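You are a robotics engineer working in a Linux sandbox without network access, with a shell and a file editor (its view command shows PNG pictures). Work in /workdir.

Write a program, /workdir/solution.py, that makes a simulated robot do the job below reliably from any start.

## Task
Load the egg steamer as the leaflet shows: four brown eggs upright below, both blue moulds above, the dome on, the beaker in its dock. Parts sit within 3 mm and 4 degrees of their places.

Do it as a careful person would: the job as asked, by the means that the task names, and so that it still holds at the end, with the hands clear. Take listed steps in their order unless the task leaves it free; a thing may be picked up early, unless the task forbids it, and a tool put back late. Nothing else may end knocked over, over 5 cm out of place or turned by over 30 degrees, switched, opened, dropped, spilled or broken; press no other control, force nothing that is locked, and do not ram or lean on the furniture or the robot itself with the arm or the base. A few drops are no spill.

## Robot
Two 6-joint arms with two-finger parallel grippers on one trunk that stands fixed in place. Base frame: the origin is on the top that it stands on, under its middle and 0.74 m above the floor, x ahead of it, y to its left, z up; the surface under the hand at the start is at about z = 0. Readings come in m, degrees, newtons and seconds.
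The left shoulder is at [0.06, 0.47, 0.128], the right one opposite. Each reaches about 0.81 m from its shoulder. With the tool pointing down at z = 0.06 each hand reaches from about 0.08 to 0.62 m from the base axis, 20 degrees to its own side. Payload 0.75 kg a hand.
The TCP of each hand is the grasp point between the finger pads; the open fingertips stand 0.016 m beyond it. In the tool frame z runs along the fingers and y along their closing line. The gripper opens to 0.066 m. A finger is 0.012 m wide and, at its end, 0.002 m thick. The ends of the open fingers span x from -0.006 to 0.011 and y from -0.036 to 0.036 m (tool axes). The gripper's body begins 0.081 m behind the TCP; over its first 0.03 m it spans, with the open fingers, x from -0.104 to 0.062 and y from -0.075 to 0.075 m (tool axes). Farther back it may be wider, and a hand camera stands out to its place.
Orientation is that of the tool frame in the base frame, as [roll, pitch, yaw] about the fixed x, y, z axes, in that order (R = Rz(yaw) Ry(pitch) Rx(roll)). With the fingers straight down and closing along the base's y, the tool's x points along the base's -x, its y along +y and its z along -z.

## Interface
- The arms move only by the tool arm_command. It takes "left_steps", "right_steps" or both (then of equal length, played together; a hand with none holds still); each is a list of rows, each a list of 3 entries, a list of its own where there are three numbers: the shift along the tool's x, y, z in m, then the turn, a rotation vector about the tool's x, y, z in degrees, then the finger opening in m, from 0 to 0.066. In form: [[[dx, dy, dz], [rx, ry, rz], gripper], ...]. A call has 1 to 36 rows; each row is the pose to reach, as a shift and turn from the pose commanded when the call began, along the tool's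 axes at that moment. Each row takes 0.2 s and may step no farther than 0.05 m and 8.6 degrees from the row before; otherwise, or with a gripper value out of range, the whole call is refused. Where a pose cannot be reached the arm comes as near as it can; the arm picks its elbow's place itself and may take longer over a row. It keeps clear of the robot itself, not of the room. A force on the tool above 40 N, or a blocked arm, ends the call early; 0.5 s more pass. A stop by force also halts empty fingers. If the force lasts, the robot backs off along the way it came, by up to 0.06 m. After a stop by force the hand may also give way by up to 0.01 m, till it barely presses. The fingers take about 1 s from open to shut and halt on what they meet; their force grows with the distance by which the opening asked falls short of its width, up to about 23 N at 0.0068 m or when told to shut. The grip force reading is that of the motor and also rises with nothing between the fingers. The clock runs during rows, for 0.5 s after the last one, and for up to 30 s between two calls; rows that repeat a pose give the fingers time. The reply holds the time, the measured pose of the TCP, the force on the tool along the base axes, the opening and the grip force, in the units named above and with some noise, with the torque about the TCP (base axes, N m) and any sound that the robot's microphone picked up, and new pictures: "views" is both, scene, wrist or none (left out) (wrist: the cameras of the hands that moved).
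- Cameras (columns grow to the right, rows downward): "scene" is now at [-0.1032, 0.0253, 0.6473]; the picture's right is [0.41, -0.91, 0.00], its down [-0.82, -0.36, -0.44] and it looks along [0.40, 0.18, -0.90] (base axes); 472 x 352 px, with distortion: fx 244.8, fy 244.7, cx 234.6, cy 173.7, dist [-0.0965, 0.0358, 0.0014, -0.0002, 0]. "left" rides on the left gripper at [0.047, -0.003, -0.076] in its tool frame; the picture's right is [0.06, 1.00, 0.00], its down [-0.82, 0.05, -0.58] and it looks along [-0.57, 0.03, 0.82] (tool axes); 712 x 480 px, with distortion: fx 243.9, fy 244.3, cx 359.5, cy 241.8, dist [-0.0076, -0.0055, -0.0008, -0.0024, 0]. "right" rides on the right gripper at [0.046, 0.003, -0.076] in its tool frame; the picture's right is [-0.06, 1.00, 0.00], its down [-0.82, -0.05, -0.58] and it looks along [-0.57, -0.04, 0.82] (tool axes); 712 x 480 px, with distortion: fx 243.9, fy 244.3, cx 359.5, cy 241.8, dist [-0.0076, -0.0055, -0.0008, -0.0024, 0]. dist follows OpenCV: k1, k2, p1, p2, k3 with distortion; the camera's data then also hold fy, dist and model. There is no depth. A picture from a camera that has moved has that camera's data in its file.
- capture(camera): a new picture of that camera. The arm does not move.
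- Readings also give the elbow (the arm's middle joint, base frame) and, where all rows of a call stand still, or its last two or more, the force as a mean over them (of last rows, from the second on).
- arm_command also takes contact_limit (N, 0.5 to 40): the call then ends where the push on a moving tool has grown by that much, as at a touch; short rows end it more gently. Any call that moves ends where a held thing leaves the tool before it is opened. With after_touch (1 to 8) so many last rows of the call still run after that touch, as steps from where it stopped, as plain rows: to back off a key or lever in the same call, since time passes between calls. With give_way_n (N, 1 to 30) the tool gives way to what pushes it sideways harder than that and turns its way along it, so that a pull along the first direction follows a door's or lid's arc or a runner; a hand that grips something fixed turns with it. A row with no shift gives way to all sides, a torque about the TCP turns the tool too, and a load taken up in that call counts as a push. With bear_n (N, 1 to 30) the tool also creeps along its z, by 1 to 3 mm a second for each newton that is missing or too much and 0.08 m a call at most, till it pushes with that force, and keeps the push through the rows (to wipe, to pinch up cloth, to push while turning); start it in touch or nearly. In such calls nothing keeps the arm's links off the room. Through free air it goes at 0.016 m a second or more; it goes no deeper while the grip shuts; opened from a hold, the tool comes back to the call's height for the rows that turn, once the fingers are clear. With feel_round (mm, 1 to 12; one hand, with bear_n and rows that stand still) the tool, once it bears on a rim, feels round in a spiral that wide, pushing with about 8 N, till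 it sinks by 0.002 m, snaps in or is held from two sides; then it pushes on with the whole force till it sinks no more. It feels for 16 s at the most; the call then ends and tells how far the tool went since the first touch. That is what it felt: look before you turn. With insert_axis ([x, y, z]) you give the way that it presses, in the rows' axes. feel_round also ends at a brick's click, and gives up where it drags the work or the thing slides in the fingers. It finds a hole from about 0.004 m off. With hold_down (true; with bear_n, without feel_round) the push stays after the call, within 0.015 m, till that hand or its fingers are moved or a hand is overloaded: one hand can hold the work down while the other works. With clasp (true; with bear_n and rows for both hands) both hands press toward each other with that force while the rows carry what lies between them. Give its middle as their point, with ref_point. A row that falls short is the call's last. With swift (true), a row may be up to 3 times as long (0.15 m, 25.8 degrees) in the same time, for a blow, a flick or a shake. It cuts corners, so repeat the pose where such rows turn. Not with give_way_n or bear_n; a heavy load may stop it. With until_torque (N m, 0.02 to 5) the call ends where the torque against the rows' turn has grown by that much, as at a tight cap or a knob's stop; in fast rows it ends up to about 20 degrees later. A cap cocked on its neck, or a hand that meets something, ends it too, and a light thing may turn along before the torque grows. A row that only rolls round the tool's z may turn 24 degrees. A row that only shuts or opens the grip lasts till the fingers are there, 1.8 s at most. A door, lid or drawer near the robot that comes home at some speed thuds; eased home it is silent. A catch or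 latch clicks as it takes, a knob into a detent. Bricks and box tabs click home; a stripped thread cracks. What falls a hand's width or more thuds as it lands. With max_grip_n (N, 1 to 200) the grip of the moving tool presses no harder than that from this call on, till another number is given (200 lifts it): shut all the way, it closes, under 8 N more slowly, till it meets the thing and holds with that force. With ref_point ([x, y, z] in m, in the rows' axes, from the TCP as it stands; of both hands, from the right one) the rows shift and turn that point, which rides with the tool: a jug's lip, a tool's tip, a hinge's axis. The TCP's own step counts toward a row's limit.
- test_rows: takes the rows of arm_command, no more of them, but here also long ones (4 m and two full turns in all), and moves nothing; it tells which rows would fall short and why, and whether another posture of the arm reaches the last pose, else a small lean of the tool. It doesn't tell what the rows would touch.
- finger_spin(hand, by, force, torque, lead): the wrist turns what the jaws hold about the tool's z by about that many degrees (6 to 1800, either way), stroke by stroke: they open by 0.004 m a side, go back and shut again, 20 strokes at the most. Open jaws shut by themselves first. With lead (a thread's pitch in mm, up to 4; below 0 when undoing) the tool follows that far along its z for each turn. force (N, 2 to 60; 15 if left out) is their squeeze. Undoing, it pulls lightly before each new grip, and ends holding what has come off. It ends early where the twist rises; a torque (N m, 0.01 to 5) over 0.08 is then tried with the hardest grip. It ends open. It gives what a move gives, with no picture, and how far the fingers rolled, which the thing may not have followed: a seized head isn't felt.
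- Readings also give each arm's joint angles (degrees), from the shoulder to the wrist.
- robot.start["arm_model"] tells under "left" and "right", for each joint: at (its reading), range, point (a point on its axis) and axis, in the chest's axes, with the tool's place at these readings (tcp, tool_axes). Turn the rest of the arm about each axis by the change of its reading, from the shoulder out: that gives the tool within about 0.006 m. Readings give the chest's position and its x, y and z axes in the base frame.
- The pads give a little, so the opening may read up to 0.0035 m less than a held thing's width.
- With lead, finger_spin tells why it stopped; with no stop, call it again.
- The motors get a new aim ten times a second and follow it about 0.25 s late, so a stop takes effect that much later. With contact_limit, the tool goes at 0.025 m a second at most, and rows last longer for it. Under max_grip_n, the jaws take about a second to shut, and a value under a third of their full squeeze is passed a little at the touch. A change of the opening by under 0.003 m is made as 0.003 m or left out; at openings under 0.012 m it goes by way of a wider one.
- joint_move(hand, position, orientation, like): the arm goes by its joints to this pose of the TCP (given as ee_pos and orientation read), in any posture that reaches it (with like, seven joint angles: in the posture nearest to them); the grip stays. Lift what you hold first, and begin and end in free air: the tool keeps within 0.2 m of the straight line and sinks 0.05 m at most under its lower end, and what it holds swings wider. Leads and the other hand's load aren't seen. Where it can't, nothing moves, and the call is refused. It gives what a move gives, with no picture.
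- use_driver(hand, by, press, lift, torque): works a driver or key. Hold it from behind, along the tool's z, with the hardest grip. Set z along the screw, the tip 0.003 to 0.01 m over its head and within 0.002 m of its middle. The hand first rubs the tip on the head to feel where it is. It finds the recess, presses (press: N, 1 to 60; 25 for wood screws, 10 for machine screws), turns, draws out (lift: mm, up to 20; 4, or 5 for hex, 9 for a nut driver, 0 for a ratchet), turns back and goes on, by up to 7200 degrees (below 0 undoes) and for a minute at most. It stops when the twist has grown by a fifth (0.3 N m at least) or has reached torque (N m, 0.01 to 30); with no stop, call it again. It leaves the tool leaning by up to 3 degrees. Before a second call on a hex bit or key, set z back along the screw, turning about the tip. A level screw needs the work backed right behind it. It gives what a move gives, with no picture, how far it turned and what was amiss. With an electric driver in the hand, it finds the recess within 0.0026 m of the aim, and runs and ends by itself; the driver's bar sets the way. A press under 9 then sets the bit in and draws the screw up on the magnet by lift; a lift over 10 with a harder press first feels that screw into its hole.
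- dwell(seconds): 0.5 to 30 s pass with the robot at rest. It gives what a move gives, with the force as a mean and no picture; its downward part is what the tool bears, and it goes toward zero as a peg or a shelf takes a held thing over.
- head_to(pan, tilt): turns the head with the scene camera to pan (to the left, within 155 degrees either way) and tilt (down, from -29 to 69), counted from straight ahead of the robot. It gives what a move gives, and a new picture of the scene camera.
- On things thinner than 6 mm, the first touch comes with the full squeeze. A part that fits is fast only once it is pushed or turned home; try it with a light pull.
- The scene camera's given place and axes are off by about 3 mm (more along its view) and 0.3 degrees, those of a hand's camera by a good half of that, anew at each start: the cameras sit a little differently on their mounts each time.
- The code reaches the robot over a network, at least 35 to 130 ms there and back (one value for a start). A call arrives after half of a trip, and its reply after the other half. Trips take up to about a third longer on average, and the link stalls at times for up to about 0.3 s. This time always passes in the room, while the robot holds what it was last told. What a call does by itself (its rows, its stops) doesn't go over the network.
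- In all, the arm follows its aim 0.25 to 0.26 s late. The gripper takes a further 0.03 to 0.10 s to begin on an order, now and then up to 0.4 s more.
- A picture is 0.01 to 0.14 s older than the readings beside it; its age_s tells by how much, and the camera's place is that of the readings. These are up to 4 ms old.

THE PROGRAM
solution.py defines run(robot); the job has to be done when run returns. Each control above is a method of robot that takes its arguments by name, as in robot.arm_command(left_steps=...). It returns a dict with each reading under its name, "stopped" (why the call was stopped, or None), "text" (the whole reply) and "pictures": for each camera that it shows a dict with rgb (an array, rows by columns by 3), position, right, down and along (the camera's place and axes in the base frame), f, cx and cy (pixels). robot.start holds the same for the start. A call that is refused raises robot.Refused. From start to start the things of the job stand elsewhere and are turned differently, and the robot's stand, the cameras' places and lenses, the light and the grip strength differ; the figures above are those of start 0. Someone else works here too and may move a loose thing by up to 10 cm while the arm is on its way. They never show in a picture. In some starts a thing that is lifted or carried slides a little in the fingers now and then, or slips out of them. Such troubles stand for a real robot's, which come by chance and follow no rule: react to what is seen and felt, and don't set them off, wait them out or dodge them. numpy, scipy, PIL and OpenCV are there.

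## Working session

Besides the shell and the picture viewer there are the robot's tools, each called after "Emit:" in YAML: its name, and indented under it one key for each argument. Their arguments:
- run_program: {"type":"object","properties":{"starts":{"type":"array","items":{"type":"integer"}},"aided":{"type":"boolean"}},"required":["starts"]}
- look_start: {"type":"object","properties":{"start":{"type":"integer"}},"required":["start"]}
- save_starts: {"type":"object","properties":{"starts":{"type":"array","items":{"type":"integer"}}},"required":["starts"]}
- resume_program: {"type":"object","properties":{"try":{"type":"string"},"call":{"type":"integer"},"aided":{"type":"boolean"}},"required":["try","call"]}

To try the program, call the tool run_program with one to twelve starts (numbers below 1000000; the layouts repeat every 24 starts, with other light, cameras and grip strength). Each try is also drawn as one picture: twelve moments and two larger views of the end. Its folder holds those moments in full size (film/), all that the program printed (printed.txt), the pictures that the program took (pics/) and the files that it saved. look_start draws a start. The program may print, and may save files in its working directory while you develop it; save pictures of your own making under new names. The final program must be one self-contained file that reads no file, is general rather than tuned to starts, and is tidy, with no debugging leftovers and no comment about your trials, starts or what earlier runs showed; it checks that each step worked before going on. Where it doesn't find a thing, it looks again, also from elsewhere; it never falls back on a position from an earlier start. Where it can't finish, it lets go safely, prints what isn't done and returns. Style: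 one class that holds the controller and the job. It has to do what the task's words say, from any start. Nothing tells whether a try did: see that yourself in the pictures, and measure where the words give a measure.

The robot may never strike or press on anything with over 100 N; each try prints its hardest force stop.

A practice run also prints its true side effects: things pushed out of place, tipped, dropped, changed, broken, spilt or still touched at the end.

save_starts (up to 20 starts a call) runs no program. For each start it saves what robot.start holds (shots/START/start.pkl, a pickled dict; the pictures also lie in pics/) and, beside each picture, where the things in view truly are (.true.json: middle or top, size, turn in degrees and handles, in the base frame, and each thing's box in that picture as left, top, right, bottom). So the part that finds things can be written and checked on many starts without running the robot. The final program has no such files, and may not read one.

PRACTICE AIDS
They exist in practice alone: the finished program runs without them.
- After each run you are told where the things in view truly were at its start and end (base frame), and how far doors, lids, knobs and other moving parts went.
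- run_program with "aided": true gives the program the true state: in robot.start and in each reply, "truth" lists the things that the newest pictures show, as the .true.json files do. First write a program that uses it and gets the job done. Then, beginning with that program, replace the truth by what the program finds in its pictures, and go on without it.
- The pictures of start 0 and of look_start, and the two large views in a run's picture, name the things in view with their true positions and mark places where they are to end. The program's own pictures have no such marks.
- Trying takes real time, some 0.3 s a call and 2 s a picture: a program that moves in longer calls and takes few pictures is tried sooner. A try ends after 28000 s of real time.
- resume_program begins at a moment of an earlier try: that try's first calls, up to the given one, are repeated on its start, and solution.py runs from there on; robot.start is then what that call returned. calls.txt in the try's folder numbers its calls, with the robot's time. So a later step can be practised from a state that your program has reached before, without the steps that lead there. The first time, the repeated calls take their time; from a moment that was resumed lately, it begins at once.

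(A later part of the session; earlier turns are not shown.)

```bash
cd /workdir; sed -n 215,452p dev/src/p4_job.py
```

```text
                cube = grid((-0.03, 0.03), (-0.03, 0.03), (-0.03, 0.03))
                bodies += [np.vstack([limbs.elbow + cube, end + cube]) for end in (limbs.wrist, other.links.shoulder)]
            mask_bodies(view, [moved(into_camera, points) for points in bodies], 7 if arm else 2)
        return view

    def blockers(self, thing, pose, eye):
        """The other things that may stand between an eye and a thing at this pose."""
        found = []
        for other in self.things:
            if other is not thing and not other.lost:
                place = self.place_of(other)
                sight, offset = eye - pose[:3, 3], place[:3, 3] - pose[:3, 3]
                aside = length(offset - np.clip(offset @ sight / (sight @ sight), 0, 1) * sight)
                if aside < thing.model.radius + other.model.radius + other.model.height:
                    found.append((inverse(place) @ pose, other.model.blocks))
        return found + [(inverse(other.pose) @ thing.pose, other.model.blocks) for other in self.riders(thing) if other.lost]

    def relation(self, view, thing):
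        """A thing's pose in the camera's frame, and how it changes with all that the filter keeps."""
        errors = self.errors + NUDGE * np.vstack([np.zeros(len(self.errors)), np.eye(len(self.errors))])
        poses = inverse(self.camera_pose(view, errors)) @ self.place_of(thing, errors)
        slopes = np.zeros((6, len(self.doubt)))
        slopes[:, :len(self.errors)] = twist_of(inverse(poses[0]) @ poses[1:]).T / NUDGE
        slopes[:, thing.slot] = np.eye(6)
        return poses[0], slopes

    def fit(self, view, thing, slack=0.0, hints=()):
        """Fit a thing to a view, allowing for the filter's doubt and this much more."""
        guess, slopes = self.relation(view, thing)
        camera, place = self.camera_pose(view), self.place_of(thing)
        doubt = slopes @ self.doubt @ slopes.T + fit_bias(view, thing.model, guess) + slack
        sway = np.sqrt(np.trace(doubt[:3, :3]) + np.trace(doubt[3:, 3:]) * thing.model.radius ** 2)
        wide = sway * view.focal[0] / length(guess[:3, 3]) > 2.5
        fit = best_fit(view, thing.model, guess, doubt, self.blockers(thing, place, camera[:3, 3]), wide, hints)
        if fit:
            fit.slack = slack
        return fit

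    def absorb(self, view, thing, fit):
        """Update the filter with a fit."""
        self.doubt[thing.slot, thing.slot] += fit.slack
        noise = np.eye(len(fit.pulls)) + fit.slopes @ fit_bias(view, thing.model, fit.pose) @ fit.slopes.T
        errors, poses = self.errors, [other.pose for other in self.things]
        change = np.zeros(len(self.doubt))
        for _ in range(2):
            guess, slopes = self.relation(view, thing)
            slopes = fit.slopes @ slopes
            surprise = fit.pulls - fit.slopes @ twist_of(inverse(fit.pose) @ guess) + slopes @ change
            gain = np.linalg.solve(slopes @ self.doubt @ slopes.T + noise, slopes @ self.doubt).T
            change = gain @ surprise
            self.errors = errors + change[:len(errors)]
            for other, pose in zip(self.things, poses):
                other.pose = pose @ pose_of(change[other.slot])
        kept = np.eye(len(self.doubt)) - gain @ slopes
        self.doubt = kept @ self.doubt @ kept.T + gain @ noise @ gain.T

    def measure(self, view, thing, slack=None, least=POOR_MATCH):
        """True if the thing shows where it was expected or within the slack, False if not, None if it is hidden."""
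        fit = self.fit(view, thing)
        if fit is None or fit.count < 20:
            return None
        if slack is not None and (fit.match < GOOD_MATCH or fit.strain > 12):
            wider = self.fit(view, thing, slack)
            if (wider and wider.count >= 20 and wider.strain < 18
                    and wider.match - 0.004 * wider.strain > fit.match - 0.004 * fit.strain + 0.08):
                fit = wider
        if fit.match < least or fit.strain > 60:
            return False
        self.absorb(view, thing, fit)
        return True

    def settle_turn(self, view, thing):
        """From afar a thing's quarter turns look alike. Views from close by vote on them with the edges that match.

        Each turn is also fitted from where the best one was found. Only its dock tells the base's ends apart,
        so that needs a clearer vote.
        """
        pose, hints = thing.pose, []
        quarters = spin(np.arange(0, max(thing.model.period - DEG, DEG), np.pi / 2))
        votes = np.full(len(quarters), -np.inf)
        for index in 2 * list(range(len(quarters))):
            thing.pose = pose @ quarters[index]
            fit = self.fit(view, thing, self.slack_of(thing), [hint @ quarters[index] for hint in hints])
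            vote = fit.count * (fit.match - POOR_MATCH) if fit else 0.0
            if fit and vote > votes.max():
                hints = [fit.pose @ inverse(quarters[index])]
            votes[index] = max(votes[index], vote)
        votes += thing.votes
        best = votes.argmax() if votes.max() > votes[0] + 4 else 0
        thing.pose, thing.votes = pose, np.roll(votes, -best)
        thing.fresh = np.sum(votes > votes.max() - (40 if thing is self.base else 12)) > 1
        if best:
            self.assume(thing, pose @ quarters[best], self.slack_of(thing) / 2)

    def settle_stance(self, view, thing):
        """If a thing that can topple doesn't look as thought, see whether it stands or lies otherwise."""
        fit = self.fit(view, thing, self.slack_of(thing))
        if fit and fit.match < 0.7:
            options = self.stances(view, thing, self.footing(thing, middle_of(thing)), np.inf)
            match, pose = max(options, key=lambda option: option[0], default=(0, None))
            if match > fit.match + 0.12:
                self.assume(thing, pose, about_middle(thing, pose, spread(4, 8, 2, 4)))

    def slack_of(self, thing):
        """How a thing may have shifted since it was last seen: in the fingers, or on what it stands on."""
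        if thing.holder:
            return seen_from(thing.pose, np.diag(np.r_[4 * MM, 1 * MM, 5 * MM, 3 * DEG, 8 * DEG, 3 * DEG] ** 2))
        if thing.seat is not None:
            return about_middle(thing, thing.pose, spread(3, 3, 0.3, 0.3))
        return about_middle(thing, thing.pose, spread(8, 8, 0.1, 0.1) if on_table(thing.pose) else spread(3, 5, 7, 7))

    def study(self, arm, *subjects, strict=False):
        """Look with a hand's camera and measure the subjects and the large things near by. Tells how each subject did."""
        view = self.look(arm)
        eye = self.camera_pose(view)[:3, 3]
        for thing in self.things:
            if (thing.kind in LANDMARKS and not (thing.lost or thing.fresh) and length(self.place_of(thing)[:3, 3] - eye) < 0.35
                    and not any(thing is subject for subject in subjects)):
                self.measure(view, thing)
        for thing in subjects:
            if thing.fresh:
                self.settle_turn(view, thing)
            if thing.model.toppled and not thing.holder:
                self.settle_stance(view, thing)
        return [self.measure(view, thing, self.slack_of(thing), self.strict_match(thing) if strict else POOR_MATCH)
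                for thing in subjects]

    def strict_match(self, thing):
        """The match that a strict look asks for: less where parts cover each other, and after each miss."""
        if thing.seat is not None or self.riders(thing):
            return POOR_MATCH
        return max(POOR_MATCH, GOOD_MATCH - 0.06 * (len(thing.misses) + bool(thing.model.period)))

    def vacant(self, spots, thing, room=0.008):
        """Whether these spots on the table have so much room from all other things."""
        free = block_distances(MAST[:1], spots[:, None])[:, 0] > room - 0.008
        for other in self.things:
            if other is not thing and not other.lost and not other.holder:
                if (other.kind, thing.kind) != ("holder", "egg") or not thing.lost:
                    upright = frame(middle_of(other), about(Z, heading(other.pose)))
                    free &= block_distances(other.model.blocks, moved(inverse(upright), spots)[:, None]).min(-1) > room
        return free

    def footing(self, thing, spot):
        """Where an upright thing's foot is at this spot: on the table or, for an egg, in the holder or the rack."""
        for kind, reach, height in (("holder", HOLDER[X], 3), ("rack", TRAY[X], STEPS[2].seats[0, Z, 3] / MM)):
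            for host in self.of_kind(kind) * (thing.kind == "egg"):
                if abs(moved(inverse(host.pose), spot[None])[0, :2]).max() < reach * MM:
                    return frame((*spot[:2], host.pose[Z, 3] + height * MM))
        return frame((*spot[:2], 0))

    def stances(self, view, thing, foot, enough):
        """Fit a thing upright on this foot and, unless that matches well enough, lying there. Gives matches and poses."""
        camera, lifted = self.camera_pose(view), foot[Z, 3] > MM
        upright = spread(5, 11 if thing.model.period else 0.3, *((0.5, 0.3) if on_table(foot) else (3, 4)))
        guesses = [(foot, upright, 1.0)] + [(raised(foot @ pose, 0.01 * lifted), spread(5, 15, 1 + 3 * lifted, 5), 0.9)
                                            for pose in thing.model.toppled if lifted or lean(pose) > 2 * TOPPLED]
        for pose, doubt, credit in guesses:
            fit = best_fit(view, thing.model, inverse(camera) @ pose, about_middle(thing, pose, doubt),
                           self.blockers(thing, pose, camera[:3, 3]), True)
            if fit and fit.count >= 20:
                yield credit * fit.match, camera @ fit.pose
                if pose is foot and fit.match > enough:
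                    break

    def looks_of(self, thing, eye):
        """A thing's shape, with the colours that it and the parts in it show to an eye."""
        parts = [(np.eye(4), thing)] + [(rider.on_base, rider) for rider in self.riders(thing)]
        patches, eye = [], moved(inverse(thing.pose), eye[None])[0]
        for pose, part in parts:
            blockers = [(inverse(place), other.model.blocks) for place, other in parts if other is not part]
            for colour, points, weight in part.model.patches:
                shown = unblocked(moved(pose, points), eye, blockers)
                if shown.any() and (weight > 0 or part is thing):
                    patches.append((colour, moved(pose, points[shown]), weight * shown.mean()))
        return Record(**{**vars(thing.model), "patches": patches})

    def candidates(self, view, thing):
        """Poses on the table or in its seat at which a view may show the thing, each with a score."""
        camera, enough = self.camera_pose(view), 0.7 if self.tries else 0.0
        spacing = 0.005 if thing.model.radius < 0.05 else 0.01
        spots = grid(np.arange(-0.04, 0.68, spacing), np.arange(-0.36, 0.78, spacing), [0])
        if thing.kind == "leaflet":
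            spots = spots[(spots[:, X] > 0.4) & (spots[:, Y] > -0.1)]
        looks, spots = self.looks_of(thing, camera[:3, 3]), spots[self.vacant(spots, thing)]
        roughs, near = colour_candidates(view, camera, looks, spots, 3), spots[length((spots - thing.pose[:3, 3])[:, :2]) < 0.12]
        if len(near):
            roughs += [thing.pose] + colour_candidates(view, camera, looks, near, 1)
        for rough in roughs:
            for match, pose in self.stances(view, thing, self.footing(thing, rough[:3, 3]) @ spin(heading(rough)), enough):
                spot = (pose @ thing.model.middle)[:3, 3]
                if self.vacant(spot[None], thing):
                    level = self.footing(thing, spot) @ spin(heading(pose))
                    score = match * colour_scores(view, camera, looks, np.stack([pose, level])).max()
                    yield score, pose if lean(pose) > TOPPLED else level
        for task in self.steps_left()[:1]:
            for seat in self.free_seats(task, thing).values() if task.kind == thing.kind and not self.base.lost else ():
                for match, pose in self.stances(view, thing, seat, enough):
                    yield match * colour_scores(view, camera, looks, pose), pose

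    def search(self, view, thing):
        """Look for a thing all over the table.

        Less is asked of a find near its last place, as parts may cover it, and after failed tries; more is asked
        where a close look has missed it.
        """
        def credit(pose):
            near = length((pose - thing.pose)[:2, 3]) < 0.12
            turned = thing.model.period and abs(wrapped(heading(pose) - heading(thing.pose), thing.model.period)) > 30 * DEG
            misses = sum(length(pose[:3, 3] - missed) < 0.01 for missed in thing.misses)
            return (1 + near * (0.2 if turned else 0.4)) * 0.75 ** misses

        finds = [(score * credit(pose), pose) for score, pose in self.candidates(view, thing)]
        score, pose = max(finds, key=lambda find: find[0], default=(0, None))
        if score > SOUGHT[thing.kind][1] * 0.88 ** min(self.tries, 5):
            thing.pose, thing.fresh, thing.votes = pose, True, 0
            self.assume(thing, pose, self.slack_of(thing) / 2)
            for rider in self.riders(thing):
                self.assume(rider, pose @ rider.on_base, spread(5, 6, 1, 0.5))

    def note_overview(self, view):
        """Keep the scene camera's view, and see how far the table goes on the left, where a wall stands."""
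        camera, sides = self.camera_pose(view), np.arange(self.table_edge, 0.9, 0.005)
        pixels = project(view, moved(inverse(camera), grid(sides, np.arange(0, 0.7, 0.01), [0])[:, [1, 0, 2]]))
        plain = (colour_maps(view, camera)["table"][cells(view, pixels)] > 0.3) & in_sight(view, pixels)
        known = np.cumprod(plain.reshape(len(sides), -1).mean(1) > 0.25).sum()
        self.overview, self.table_edge = view, sides[max(known - 1, 0)]

    def review(self, view):
        """Check the loose things against a view, and search it for those that are lost."""
        if view.arm is None:
            self.note_overview(view)
        loose = [thing for thing in self.things if not thing.holder and thing.seat is None]
        for thing in loose:
            if not thing.lost and thing.kind != "leaflet" and self.measure(view, thing) is False:
                self.lose(thing)
        for thing in loose:
            if thing.lost:
```

```bash
cd /workdir; cat dev/devlog.py; cat tools/fin.py; cat /tmp/s26.py; cat /tmp/s25.py; cat tools/tr.sh
```

```text
# ======================================================================= DEV LOGGING (not in the final program)
import pickle, traceback, time
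np.set_printoptions(precision=1, suppress=True, linewidth=200)
LOG, EVENTS = [], []
TRACE = None
U6 = np.repeat([MM, DEG], 3)


import os
DROP, STOP = {}, None   # HOOKS
SEED = int(os.getcwd().split('start')[-1]) if 'start' in os.getcwd() else 0


class Tap:
    def __init__(s, robot):
        s.robot, s.start, s.t, s.Refused = robot, robot.start, 0, robot.Refused
        s.keep('start', {}, robot.start)

    def keep(s, name, kw, r):
        s.t = r.get('t', s.t)
        LOG.append((name, kw, {**r, 'pictures': {c: {k: v for k, v in p.items() if k != 'rgb'} for c, p in r.get('pictures', {}).items()}}))

    def __getattr__(s, name):
        def call(**kw):
            r = getattr(s.robot, name)(**kw)
            s.keep(name, kw, r)
            return r
        return call


class Dev(SteamerLoader):
    fits = []

    def say(s, *a):
        print(f'[{len(LOG) - 1} t{s.robot.t:.0f}]', *a, file=TRACE, flush=True)

    def truth(s, thing):
        ts = LOG[-1][2].get('truth') or []
        word = {'base': 'steamer base', 'egg': 'brown egg', 'holder': 'egg holder'}.get(thing.kind, thing.kind)
        c = moved(s.place_of(thing), np.array([(0, 0, thing.model.height / 2)]))[0]
        ts = [t for t in ts if word in t['name']]
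        if not ts:
            return ''
        t = min(ts, key=lambda t: length(t['centre'] - c))
        return f"| true {np.array(t['centre']) * 1e3} tilt {t['tilt']} est-true {(c - t['centre']) * 1e3}"

    def fit(s, view, thing, *a, **k):
        f = super().fit(view, thing, *a, **k)
        s.fits.append(f)
        if f:
            f.joints = view.arm and view.joints
        return f

    def absorb(s, view, thing, fit):
        EVENTS.append(dict(ev='fit', call=len(LOG) - 1, arm=view.arm and view.arm.name, joints=view.arm and view.joints, kind=thing.kind, slot=thing.slot.start, held=bool(thing.holder),
                           load=s.load(view.arm) if view.arm else 0, fit=fit, seat=thing.seat, guess=s.relation(view, thing)[0], place=s.place_of(thing), errors=s.errors.copy(),
                           others=[(o.kind, s.place_of(o)) for o in s.things if o is not thing and not o.lost], camera=s.camera_pose(view), gap=view.arm and view.arm.gap))
        super().absorb(view, thing, fit)

    def measure(s, view, thing, *a, **k):
        s.fits = []
        guess = s.relation(view, thing)[0]
        r = super().measure(view, thing, *a, **k)
        fs = [f for f in s.fits if f]
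        EVENTS.append(dict(ev='measure', call=len(LOG) - 1, arm=view.arm and view.arm.name, kind=thing.kind, result=r, guess=guess, fits=fs, gap=view.arm and view.arm.gap,
                           others=[(o.kind, inverse(s.camera_pose(view)) @ s.place_of(o)) for o in s.things if o is not thing and not o.lost]))
        if fs and (view.arm or not r) or a and a[0] is not None:
            s.say('   see', view.arm.name[0] if view.arm else 'S', thing.kind + '*' * bool(thing.holder), r, *[f'n{f.count} m{f.match:.2f} s{f.strain:.0f}' for f in fs],
                  twist_of(inverse(guess) @ fs[-1].pose) / U6 if fs else '', s.truth(thing) if thing.kind != 'base' else '')
        return r

    def candidates(s, view, thing, *a, **k):
        s.cands = list(super().candidates(view, thing, *a, **k))
        return s.cands

    def search(s, view, thing, *a, **k):
        super().search(view, thing, *a, **k)
        s.say('search', view.arm.name[0] if view.arm else 'S', thing.kind, not thing.lost, thing.pose[:3, 3] * 1e3, round(heading(thing.pose) / DEG), [round(float(x), 2) for x in sorted((x[0] for x in s.cands), reverse=True)[:3]])

    def misfit(s, thing, seat):
        r = super().misfit(thing, seat)
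        d = twist_of(inverse(seat) @ s.place_of(thing) @ spin(-heading(inverse(seat) @ s.place_of(thing))))
        if r[0] < 0.03: s.say('MISFIT', thing.kind + '*' * bool(thing.holder), r / [MM, MM, DEG, DEG], d[:5] / U6[:5], s.truth(thing))
        return r

    def touch_down(s, arm, goal):
        r = super().touch_down(arm, goal)
        s.say('TOUCH', round(r / MM, 1))
        return r

    def attempt(s, action, *a):
        def traced(*a):
            try:
                action(*a)
            except Exception as e:
                s.say('TROUBLE', e)
                raise
        return super().attempt(traced, *a)

    def choose(s, task):
        t = time.process_time()
        w = super().choose(task)
        s.say('CHOOSE', task.kind, w.arm.name, round(w.effort, 2), 'cpu', round(time.process_time() - t, 1))
        return w

    def follow(s, arm, path, *a, **k):
        before = arm.joints, arm.aim, arm.lag.copy()
        try:
            super().follow(arm, path, *a, **k)
        finally:
            T = s.tool_pose(arm)
            EVENTS.append(dict(ev='move', call=len(LOG) - 1, arm=arm.name, before=before, joints=arm.joints, aim=arm.aim, goal=path[-1], got=T, load=s.load(arm), a=a, k=k,
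                               want=s.readings_for(arm, path[-1])))
            s.say('  move', arm.name[0], path[-1][:3, 3] * 1e3, 'miss', (T[:3, 3] - path[-1][:3, 3]) * 1e3, twist_of(T @ inverse(path[-1]))[3:] / DEG, 'F', LOG[-1][2].get(arm.name + '_force'))

    def set_fingers(s, arm, *a, **k):
        super().set_fingers(arm, *a, **k)
        s.say('  fingers', a, 'gap', arm.gap, LOG[-1][2][arm.name + '_finger_force'])

    def approach(s, way):
        arm, thing = way.arm, way.thing
        grasp = super().approach(way)
        T = thing.pose @ grasp
        s.say('TAKE', arm.name, thing.kind, thing.pose[:3, 3] * 1e3, 'joints', joints_for(arm.links, T) / DEG, 'lean', round(180 - lean(T) / DEG))
        return grasp

    def feel_round(s, arm):
        super().feel_round(arm)
        s.say('TOUCH feel', (LOG[-1][2]['stopped'] or '')[30:90], [l for l in LOG[-1][2]['text'].split('\n') if 'first touch' in l])

    def put_in(s, arm, task, placing):
        index = placing.goal
        s.say('PUT', arm.name, arm.held.kind, index.seat, index.drop, round(index.slant / DEG), 'effort', round(placing.effort, 2), 'joints', joints_for(arm.links, placing.tool) / DEG)
        return super().put_in(arm, task, placing)

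    def steps_left(s):
        left = super().steps_left()
        return [] if left and left[0].kind == STOP else left

    def settle_turn(s, view, thing):
        h = heading(thing.pose)
        super().settle_turn(view, thing)
        if thing.model.period: s.say('VOTE', thing.kind, round(h / DEG), '->', round(heading(thing.pose) / DEG), np.round(thing.votes), thing.fresh)

    def settle_stance(s, view, thing):
        P = thing.pose
        super().settle_stance(view, thing)
        if thing.pose is not P:
            s.say('STANCE TAKE', thing.kind, round(lean(P) / DEG), '->', round(lean(thing.pose) / DEG), round(np.arctan2(thing.pose[1, 2], thing.pose[0, 2]) / DEG), s.truth(thing))

    def deliver(s, arm, task):
        thing = arm.held
        if DROP.get(thing.kind) and not getattr(thing, 'dropped', 0):
            DROP[thing.kind] -= 1
            thing.dropped = 1
            rg = np.random.default_rng(SEED * 10 + DROP[thing.kind])
            spots = [p for p in s.bare_spots(thing) if p[0, 3] < 0.33] + [thing.taken_from]
            for i in rg.permutation(len(spots)):
                a = rg.uniform(0, 7)
                tilt = pose_of([0, 0, 0, 0.4 * np.cos(a), 0.4 * np.sin(a), 0]) if thing.model.toppled else pose_of([0, 0, 0, 0.15 * np.cos(a), 0.15 * np.sin(a), 0])
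                pl = s.best_placing(arm, goal_at(raised(spots[i], 0.02 if thing.model.toppled and thing.kind != 'mould' else 0.04) @ tilt), True)
                if pl.effort < 3:
                    s.travel(arm, pl.tool)
                    s.set_fingers(arm, GRIPS[thing.kind].width + 0.02)
                    s.robot.dwell(seconds=1)
                    s.rise(arm, 0.05)
                    raise RuntimeError('DEV drop')
        super().deliver(arm, task)

    def set_down(s, arm, spots):
        s.say('SETDOWN', arm.name, arm.held.kind, len(spots))
        return super().set_down(arm, spots)


def run(robot):
    global TRACE
    TRACE = open('trace.txt', 'w')
    job = Dev(Tap(robot))
    t0 = time.process_time()
    try:
        job.run()
    except Exception:
        print(traceback.format_exc())
    for arm in job.arms:
        job.say(arm.name, 'errors', np.round(job.errors[arm.slot][:6] / DEG, 2).tolist(), np.round(job.errors[arm.slot][6:12] / DEG, 2).tolist(), job.errors[arm.slot][12:18] / U6, np.round(arm.lag / DEG, 2).tolist())
    print('cpu', time.process_time() - t0, 'calls', len(LOG), 'pictures', sum(n == 'capture' for n, _, _ in LOG))
    pickle.dump((LOG, EVENTS), open('log.pkl', 'wb'))
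"""fin.py RUNPREFIX : true end state of aided runs against the seats (mm sideways / deg tilt)"""
from rp import *
import glob,os
def check(run):
    R=load(run);T=truth_at(R,len(R.LOG)-1);b=T['base'][0]
    B=frame(np.r_[b['centre'][:2],0],about(Z,b['yaw']*DEG))@frame((-.023,0,0));out=[]
    for task in STEPS:
        for t in T.get(task.kind,[]):
            c=moved(inverse(B),np.array([t['centre']]))[0]*1e3
            d=length(task.seats[:,:2,3]*1e3-c[:2]).min();z=c[2]-dict(pan=38,rack=75,egg=66.5,tier=99,mould=125,dome=144,beaker=38)[task.kind]
            yaw=abs(wrapped((t['yaw']-b['yaw'])*DEG,np.pi))/DEG if SHAPES[task.kind].period else 0
            bad=d>3 or t['tilt']>3 or abs(z)>2 or yaw>3
            out.append(f"{task.kind[0]}{d:.1f}/{t['tilt']}"+(f"/z{z:.0f}/y{yaw:.0f}!!" if bad else ''))
    return run+' '+' '.join(out)
if __name__=='__main__':
    for p in sys.argv[1:]:
        for d in sorted(glob.glob(f'/workdir/runs/{p}*')): print(check(os.path.basename(d)))
import sys; sys.path.insert(0,'/workdir/tools')
from rp import *
import glob,os,re
kind=sys.argv[1];task=[t for t in STEPS if t.kind==kind][0]
for run in [os.path.basename(d) for p in sys.argv[2:] for d in sorted(glob.glob(f'/workdir/runs/{p}*'))]:
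    L=open(f'/workdir/runs/{run}/trace.txt').read().split('\n');i=[i for i,l in enumerate(L) if re.search(r'PUT \w+ '+kind,l)]
    if not i: continue
    R=load(run);l=next(l for l in L[i[0]:] if 'TOUCH' in l);c=int(l[1:].split()[0]);short=float(l.split()[-1])
    def rel(c):
        e=[e for e in R.EV if e['ev']=='fit' and e['call']<=c and e['kind']==kind][-1];H=[o for k,o in e['others'] if k==task.host][0]
        P=e['place']@pose_of(twist_of(inverse(e['guess'])@e['fit'].pose)*.7) ;S=H@task.seats[0]
        T=truth_at(R,c);t=T[kind][0];h=T[task.host][0];hc=np.array(h['centre'])-(about(Z,h['yaw']*DEG)@(.023,0,0))*(task.host=='base')
        mid=(P@SHAPES[kind].middle)[:3,3]
        return (P-S)[:2,3]*1e3,(P-S)[:2,2]/DEG,wrapped(heading(P)-heading(S),np.pi)/DEG,(mid-S[:3,3])[:2]*1e3,(np.array(t['centre'])-hc)[:2]*1e3,t['tilt'],wrapped((t['yaw']-h['yaw'])*DEG,np.pi)/DEG
    a=rel(c+1);mv=[e for e in R.EV if e['ev']=='move' and e['call']==c][0]
    print(run[1:3],run[9:].ljust(2),f'{short:4.1f} est foot',np.round(a[0],1),'lean',np.round(a[1],1),f'yaw {a[2]:.1f} mid',np.round(a[3],1),'| true mid',np.round(a[4],1),'tilt',a[5],f'yaw {a[6]:.0f} | pitch',round(180-lean(mv['got'])/DEG),'miss',np.round((mv['got']-mv['goal'])[:2,3]*1e3,1))
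import re,glob,sys,collections
S=collections.defaultdict(list)
for f in sorted(glob.glob('/workdir/runs/02[14567]_*/trace.txt')+glob.glob('/workdir/runs/03*/trace.txt')):
    cur=None
    for l in open(f):
        m=re.search(r'PUT \w+ (\w+)',l)
        if m: cur=[f.split('/')[3][1:3]+'/'+f.split('start')[1].split('/')[0]];S[m[1]].append(cur)
        elif cur and 'TOUCH feel' in l: cur.append('F')
        elif cur and 'TOUCH' in l: cur.append(l.split()[-1])
for k,L in S.items(): print(k,len(L),'retries',sum(len(c)>2 for c in L),[' '.join(c) for c in L if len(c)>2])
#!/bin/sh
# tr.sh RUN [from [to]] : compact trace; env ALL=1 shows all
f=$(ls -d /workdir/runs/$1*)/trace.txt
awk -v a=${2:-0} -v b=${3:-99999} -v all=${ALL:-0} '{n=substr($1,2)+0} n>=a&&n<=b { if(all==2 || (all==1 && !/  move/) || /TAKE|PUT|TOUCH|MISFIT|TROUBLE|SETDOWN|False|fingers \(0,/ ) print }' $f | sed 's/  */ /g; s/\[ /[/g; s/ \]/]/g' | cut -c1-${C:-170}
```

```bash
cd /workdir; python /tmp/s26.py tier 02 03 2>&1 | tail -40; python /tmp/s25.py
```

```text
20 1  -0.1 est foot [-0.1  0. ] lean [ 0.1 -0.1] yaw -0.3 mid [-0.1 -0.1] | true mid [-0.  -0.7] tilt 0 yaw 0 | pitch 20 miss [-0.1  0.2]
20 7   8.9 est foot [ 0.9 -1.3] lean [-0.1  0.8] yaw 0.2 mid [ 0.9 -0.6] | true mid [ 1.  -1.9] tilt 1 yaw 0 | pitch 21 miss [ 0.8 -0.6]
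21 11  2.2 est foot [0.2 0.9] lean [ 0.  -0.1] yaw 0.2 mid [0.1 0.8] | true mid [-0.4  0.1] tilt 0 yaw 0 | pitch 20 miss [-0.1  0.6]
21 12  7.4 est foot [ 1.1 -2.4] lean [-0.   0.5] yaw -0.1 mid [ 1.2 -1.9] | true mid [-3.  -2.9] tilt 0 yaw 0 | pitch 31 miss [ 1.2 -1.1]
21 3   5.8 est foot [ 0.7 -1.1] lean [ 0.5 -0. ] yaw 0.2 mid [ 1.1 -1.1] | true mid [-2.6 -0.9] tilt 0 yaw 0 | pitch 31 miss [ 1.3 -0. ]
21 4   7.2 est foot [ 1.2 -0.4] lean [-0.4 -0. ] yaw -0.2 mid [ 0.9 -0.4] | true mid [ 2.4 -1. ] tilt 1 yaw -1 | pitch 30 miss [ 0.3 -0.2]
21 6   6.8 est foot [0.6 0.9] lean [0.2 0.2] yaw 0.2 mid [0.6 1. ] | true mid [ 2. -2.] tilt 1 yaw 0 | pitch 31 miss [0.8 1. ]
21 9   1.0 est foot [-0.1 -0.6] lean [0.1 0. ] yaw -0.0 mid [-0.1 -0.6] | true mid [ 0.4 -1.9] tilt 0 yaw 0 | pitch 19 miss [-0. -0.]
Traceback (most recent call last):
  File "/tmp/s26.py", line 6, in <module>
    L=open(f'/workdir/runs/{run}/trace.txt').read().split('\n');i=[i for i,l in enumerate(L) if re.search(r'PUT \w+ '+kind,l)]
      ~~~~^^^^^^^^^^^^^^^^^^^^^^^^^^^^^^^^^^
FileNotFoundError: [Errno 2] No such file or directory: '/workdir/runs/022_start4/trace.txt'
pan 48 retries 4 ['26/7 5.2 -2.1', '27/26 1.0 -0.7', '27/31 6.8 1.2', '27/47 8.7 -0.8']
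rack 51 retries 15 ['21/12 9.0 3.0', '21/3 9.6 8.8 2.6', '21/6 11.9 1.9', '24/16 12.3 F 1.9', '25/17 13.1 F 8.1 2.1', '26/20 8.6 2.1', '27/26 10.5 2.2', '27/27 11.3 F 2.0', '27/36 9.2 2.4', '27/40 8.6 2.2', '27/43 11.0 2.1', '27/47 8.6 2.6', '30/24 11.1 10.5 2.0', '30/25 8.2 2.3', '30/29 8.2 2.5']
egg 219 retries 8 ['21/12 0.6 0.7', '21/3 -0.4 -0.1', '24/13 2.7 0.7', '24/15 0.7 -0.0', '24/16 3.6 1.1', '26/19 1.5 -0.9', '27/26 0.7 -0.4', '27/28 -0.0 1.8']
tier 33 retries 21 ['21/12 7.4 7.6 7.0 7.8 7.7 7.6 20.0', '21/12 8.5 8.6 7.6 7.9 8.5 1.7', '21/3 5.8 6.0 4.2', '21/3 8.0 2.1', '21/4 7.2 7.8 7.5 7.1 7.8 6.5 19.3', '21/4 7.4 1.3', '21/6 6.8 7.3 6.7 5.8 6.3 7.5 1.0', '25/7 6.7 F 1.5', '26/17 8.6 F 2.1', '26/19 8.5 F 5.9 3.8 4.7 1.6', '26/20 8.5 F 1.9', '26/21 5.3 F 0.5', '26/23 7.4 F 1.7', '26/5 8.0 F 1.1', '30/24 7.0 8.9 9.1 F 7.4 6.6 6.9 2.5', '30/25 8.4 F 8.1 9.0 F 8.5 8.5 F 1.3', '30/29 5.5 1.9', '30/30 5.0 F 2.2', '30/33 7.5 F 1.2', '30/37 6.9 F 1.0', '30/38 5.4 F 0.7']
mould 60 retries 0 []
dome 27 retries 12 ['21/3 11.4 3.1', '21/6 6.1 3.2', '21/9 5.9 3.3', '26/10 6.5 3.1', '26/19 6.6 3.6', '26/20 6.2 3.0', '26/8 6.6 3.1', '30/24 6.6 3.3', '30/25 6.9 3.6', '30/32 8.9 F 2.8', '30/33 6.9 2.9', '30/34 6.4 3.3']
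beaker 28 retries 4 ['26/17 17.6 1.1', '26/22 17.7 3.1', '30/25 7.8 1.1', '30/29 16.3 1.1']
```

```bash
cd /workdir; cat dev/src/p2_shapes.py | sed -n 95,256p
```

```text
PAN, PAN_INSIDE, DOME = (62.5, 56.5, 16.7), (59.9, 53.9, 14.1), (67, 61, 21)
DOCK = (103.6, 0)
RACK_HOLES = list(itertools.product((-34, 34), (-30, 30)))
HOLDER_HOLES = list(itertools.product((-34, 34), (-34, 34)))
TIER_RINGS = [(-36, 0), (36, 0)]
EGG_LEVELS = [(disc(21.65 * np.sqrt(1 - up ** 2) * (1 + 0.07 * up + 0.025 * up ** 2)), 28 + 28 * up)
              for up in np.sin(np.linspace(-1.52, 1.52, 40))]
BEAKER_LEVELS = [(disc(15), 0), (disc(18.1), 60)]
DOME_KNOB = [(disc(14), 51.7), (disc(14), 63.5), (disc(11), 67)]
HOLDER = (61, 61, 14)
LEAFLET_SLOPE = 0.506


def leaflet_points(across, heights):
    return np.array([(LEAFLET_SLOPE * z, y, z) for y, z in grid(across, heights)])


SHAPES = {
    "base": shape(
        edges([rim(BASE_OUTSIDE, 60.6, ANY, FAR_SIDE), rim(BASE_OUTSIDE, 60.6, LIGHT, NEAR_SIDE), rim(RECESS, 60.6, DARK),
               rim(RECESS, 51, LIGHT, FAR_SIDE), rim(WELL, 50.4, DARK, (-1, 0)), rim(WELL, 50.4, ANY, (0, 1)),
               rim(WELL, 28.1, LIGHT, (-1, -0.15)), rim(disc(45.2), 28.3, ANY),
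               rim(disc(20.85), 27.7, ANY, at=DOCK), rim(disc(16.95), 27.7, DARK, at=DOCK)]),
        edges([rim(BASE_OUTSIDE, 60.6, LIGHT, NEAR_SIDE), rim(disc(45.2), 28.3, BLUE), rim(disc(15), 27.7, DARK, at=DOCK),
               rim(disc(20.9), 0, WARM, NEAR_SIDE, DOCK)], [body([(BASE_OUTSIDE, 0), (BASE_OUTSIDE, 60.6)], ANY)]),
        solids=[solid(BASE_OUTSIDE, 50.4, 60.6, 6), solid(BASE_OUTSIDE, 28, 50.4, 14.3), solid(BASE_OUTSIDE, 0, 28),
                solid(disc(21), 0, 27.7, 4, DOCK)],
        patches=[patch("cream", ring((76, 70, 30), 61)), patch("cream", ring((62, 56, 18), 51)),
                 patch("paper", ring(disc(25), 29.3), 0.4), patch("cream", ring(disc(15), 22, DOCK), 1.5),
                 patch("cream", ring((150, 100, 50), 15, (10, 0)), -0.5)],
        period=360),
    "pan": shape(
        edges([rim(PAN, 19, ANY), rim(PAN_INSIDE, 18.85, ANY), rim(PAN_INSIDE, 4.1, ANY, (-1, -0.2))]),
        edges([], [body([(PAN, 0), (PAN, 19)], ANY)]),
        solids=[solid(PAN, 3, 19, 2.7), solid(PAN, 0, 3)],
        patches=[patch("steel", ring((52, 46, 10), 12)), patch("steel", ring(disc(25), 12), 0.5),
                 patch("steel", ring((76, 70, 25), 10), -1)],
        period=180, mass=0.1),
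    "rack": shape(
        edges([rim(TRAY, 3.8, ANY, (-1, 0)), rim(TRAY, 0.2, ANY, (0, 1))]
              + [rim(disc(19), z, tint, side, at) for at in RACK_HOLES
                 for z, tint, side in ((3.8, ANY, (0, 1)), (4.1, DARK, (-1, -0.25)), (0.4, ANY, (-1, 0)))]),
        edges([rim(TRAY, 2, ANY)] + [rim(disc(18.3), 2, ANY, at=at) for at in RACK_HOLES]),
        solids=[solid(TRAY, -0.3, 0), solid(disc(6), 4, 36), solid(disc(8), 36, 50)],
        glass=[solid(TRAY, 0, 4)],
        patches=[patch("grey", ring((64, 58, 20), 3)), patch("grey", ring((30, 3, 3), 3), 0.4),
                 patch("grey", np.vstack([ring(disc(7), 2, at)[::4] for at in RACK_HOLES]), -1),
                 patch("grey", ring((82, 76, 32), 0), -0.5)],
        period=180),
    "tier": shape(
        edges([rim(TRAY, 63, DARK, FAR_SIDE), rim(TIER_INSIDE, 63, DARK, (-1, -0.15)), rim(TIER_INSIDE, 56.5, LIGHT, (-1, -0.3))]
              + [rim(disc(20.05), 60.85, DARK, (-1, -0.15), at) for at in TIER_RINGS]
              + [rim(disc(22.45), 60.85, LIGHT, (0.15, 1), at) for at in TIER_RINGS]
              + [rim(disc(22.45), 56.4, DARK, (0.4, 1), at) for at in TIER_RINGS]
              + [rim((25.25, 1.85, 1.85), 55.8, DARK, (-1, -0.1), (0, y)) for y in (-48, -40, -32, 32, 40, 48)]),
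        edges([rim(disc(20), 58, ANY, at=at) for at in TIER_RINGS], [body([(TRAY, 0), (TRAY, 63)], DARK)]),
        solids=[solid(TRAY, 53, 55.8), solid(TRAY, 55.8, 63, 2.9), solid(disc(6.5), 55.8, 89)],
        glass=[solid(TRAY, 0, 53, 3)],
        patches=[patch("grey", ring((62, 56, 18), 62)), patch("grey", ring((34, 26, 10), 60)),
                 patch("grey", ring((84, 78, 34), 62), -0.7)],
        period=180, mass=0.12),
    "dome": shape(
        edges([rim((64, 58, 18), 0, ANY, (-1, -0.2))], [body([(DOME, 0), (DOME, 43)], ANY), body(DOME_KNOB, DARK)]),
        edges([], [body([(DOME, 0), (DOME, 42)], ANY), body(DOME_KNOB, DARK)]),
        solids=[solid(disc(7), 45, 51), solid(disc(14), 51, 67)],
        glass=[solid(DOME, 0, 45)],
        patches=[patch("teal", ring((56, 50, 15), 25)), patch("black", ring(disc(6), 60), 0.7),
                 patch("teal", ring((88, 82, 32), 25), -0.5)],
        period=180, mass=0.09),
    "egg": shape(
        edges([], [body(EGG_LEVELS, WARM)]),
        solids=[solid(disc(14.5), 0, 8), solid(disc(19), 8, 16), solid(disc(21.7), 16, 46), solid(disc(17), 46, 56)],
        patches=[patch("shell", np.vstack([ring(disc(13), 28)[::2], ring(disc(5), 38)[::6], ring(disc(5), 18)[::6]])),
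                 patch("brown", ring(disc(32), 28), -0.6)],
        mass=0.06, nod=4, lying=[(102, 22), (45, 21)]),
    "mould": shape(
        edges([rim(disc(21.8), 30, WARM, (0, 1)), rim(disc(21.7), 28.5, WARM, (-1, 0))],
              [body([(disc(18.3), 0), (disc(24.05), 30)], BLUE)]),
        edges([rim(disc(21), 29, WARM), rim(disc(18), 0, DARK, (0.25, 1))]),
        solids=[solid(disc(17), 0, 12), solid(disc(24), 24, 27), solid(disc(24), 27, 30, 2)],
        glass=[solid(disc(22), 10, 24)],
        patches=[patch("yolk or blue", ring(disc(13), 28)), patch("yolk or blue", ring(disc(34), 20), -0.6)],
        mass=0.04, lying=[(79, 20.8)]),
    "beaker": shape(
        edges([rim(disc(15), 60, DARK), rim(disc(18.1), 60, LIGHT, (0.2, 1)), rim(disc(12.5), 4, BLUE)], [body(BEAKER_LEVELS, WARM)]),
        edges([rim(disc(13), 60, DARK)], [body(BEAKER_LEVELS, WARM)]),
        solids=[solid(disc(16), 0, 30, 3), solid(disc(18), 30, 60, 3)],
        patches=[patch("amber", np.vstack([ring(disc(9), z)[::3] for z in (15, 35, 55)])),
                 patch("amber", ring(disc(36), 35), -0.5)],
        mass=0.02, lying=[(87, 16.6)]),
    "holder": shape(
        edges([rim(HOLDER, 19, WARM, FAR_SIDE), rim(HOLDER, 0, WARM, NEAR_SIDE)]
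              + [rim(disc(19), 19, DARK, FAR_SIDE, at) for at in HOLDER_HOLES]),
        solids=[solid(HOLDER, 0, 19)],
        patches=[patch("wood", ring((56, 56, 14), 19)), patch("wood", ring((72, 72, 20), 12), -1),
                 patch("wood", np.vstack([grid([0], range(-50, 51, 10), [19]), grid(range(-50, 51, 10), [0], [19])]))],
        period=90),
    "leaflet": shape(
        edges([], [(leaflet_points((-210, 210), (0, 265)) * MM, ANY)]),
        glass=[solid((150, 210, 1), 0, z + 24, at=(150 + LEAFLET_SLOPE * z, 0)) for z in range(0, 265, 24)],
        patches=[patch("paper", leaflet_points(range(-200, 201, 40), range(10, 260, 40))),
                 patch("paper", leaflet_points((-228, 228), range(10, 260, 20)), -0.5),
                 patch("paper", grid([-15], range(-200, 201, 20), [0]), -0.5)],
        period=360),
}
MAST = np.array([solid(disc(53), 0, 40), solid(disc(42), 40, 85), solid(disc(32), 85, 200, at=(-10, 0)),
                 solid(disc(34), 200, 400, at=(-35, 0)), solid(disc(38), 400, 600, at=(-80, 0)),
                 solid(disc(90), 580, 800, at=(-130, 0))])
TURRET = np.array([solid(disc(104), 0, 25), solid(disc(68), 25, 165), solid((70, 50, 10), 0, 65, at=(-140, 0))])


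def block_distances(blocks, points):
    """Signed level distance of points (... x blocks x 3) from the outline of each block."""
    x, y = (abs(points[..., axis] - blocks[:, axis]) - (blocks[:, 2 + axis] - blocks[:, 4]) for axis in (X, Y))
    return np.sqrt(np.maximum(x, 0) ** 2 + np.maximum(y, 0) ** 2) + np.minimum(np.maximum(x, y), 0) - blocks[:, 4]


def distance_from(blocks, points):
    """Signed distance of points from the nearest of the blocks."""
    points = points[..., None, :]
    level = block_distances(blocks, points)
    level = np.maximum(level, -level - blocks[:, 7])
    upright = np.maximum(blocks[:, 5] - points[..., Z], points[..., Z] - blocks[:, 6])
    outside = np.sqrt(np.maximum(level, 0) ** 2 + np.maximum(upright, 0) ** 2)
    return (outside + np.minimum(np.maximum(level, upright), 0)).min(-1)


def hidden_by(blocks, points, eye, margin):
    """Whether the blocks, grown by the margin, stand between each of the points and the eye."""
    points = points[:, None]
    sight = eye - points
    climb = np.where(abs(sight[..., Z]) < 1e-6, 1e-6, sight[..., Z])
    ends = np.stack([blocks[:, 5] - points[..., Z], blocks[:, 6] - points[..., Z]]) / climb
    first, last = np.maximum(ends.min(0), 1.5 * MM / length(sight)), np.minimum(ends.max(0), 1)
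    nearest = ((blocks[:, :2] - points[..., :2]) * sight[..., :2]).sum(-1) / (length(sight[..., :2]) ** 2 + 1e-12)
    shares = np.stack([first, (first + last) / 2, last, np.clip(nearest, first, last)])
    level = block_distances(blocks, points + shares[..., None] * sight)
    return ((first < last) & (level.min(0) < margin) & (level.max(0) > -blocks[:, 7] - margin)).any(-1)


def hand_bodies(gap):
    """Corner points, in the tool's frame, of the two fingers and of the other bodies of a hand."""
    sections = [(16, -6, 6, 2), (-30, -21, 18, 23), (-46, -29, 28, 26), (-70, -29, 24, 32)]
    finger = np.vstack([grid((back, front), (0, thick), [z]) for z, back, front, thick in sections]) * MM
    finger[:, Y] += gap / 2
    boxes = [grid((-30, 30), (-75, 75), (-111, -81)), grid((20, 62), (-22, 22), (-115, -72)),
             grid((-104, -20), (-32, 32), (-150, -85)), grid((-36, 36), (-36, 36), (-235, -111))]
    return [finger, finger * [1, -1, 1]] + [box * MM for box in boxes]


def hand_points(gap):
    """Points on the hand's surface, and how much room each should have beyond that of the fingers."""
    left, right, *boxes = hand_bodies(gap)
    corners = np.reshape([left, right], (2, -1, 4, 3))
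    rings = np.concatenate([corners, (corners + corners[:, :, [1, 3, 0, 2]]) / 2], 2)
    fingers = np.vstack([(rings[:, level] + share * (rings[:, level + 1] - rings[:, level])).reshape(-1, 3)
                         for level, count in enumerate((7, 2, 3)) for share in np.arange(count) / count])
    rest = np.vstack([grid(*(np.linspace(low, high, 2 + int((high - low) / 0.036)) for low, high in zip(box[0], box[-1])))
                      for box in boxes])
    return np.vstack([fingers, rest]), np.r_[np.zeros(len(fingers)), np.full(len(rest), 6 * MM)]
```

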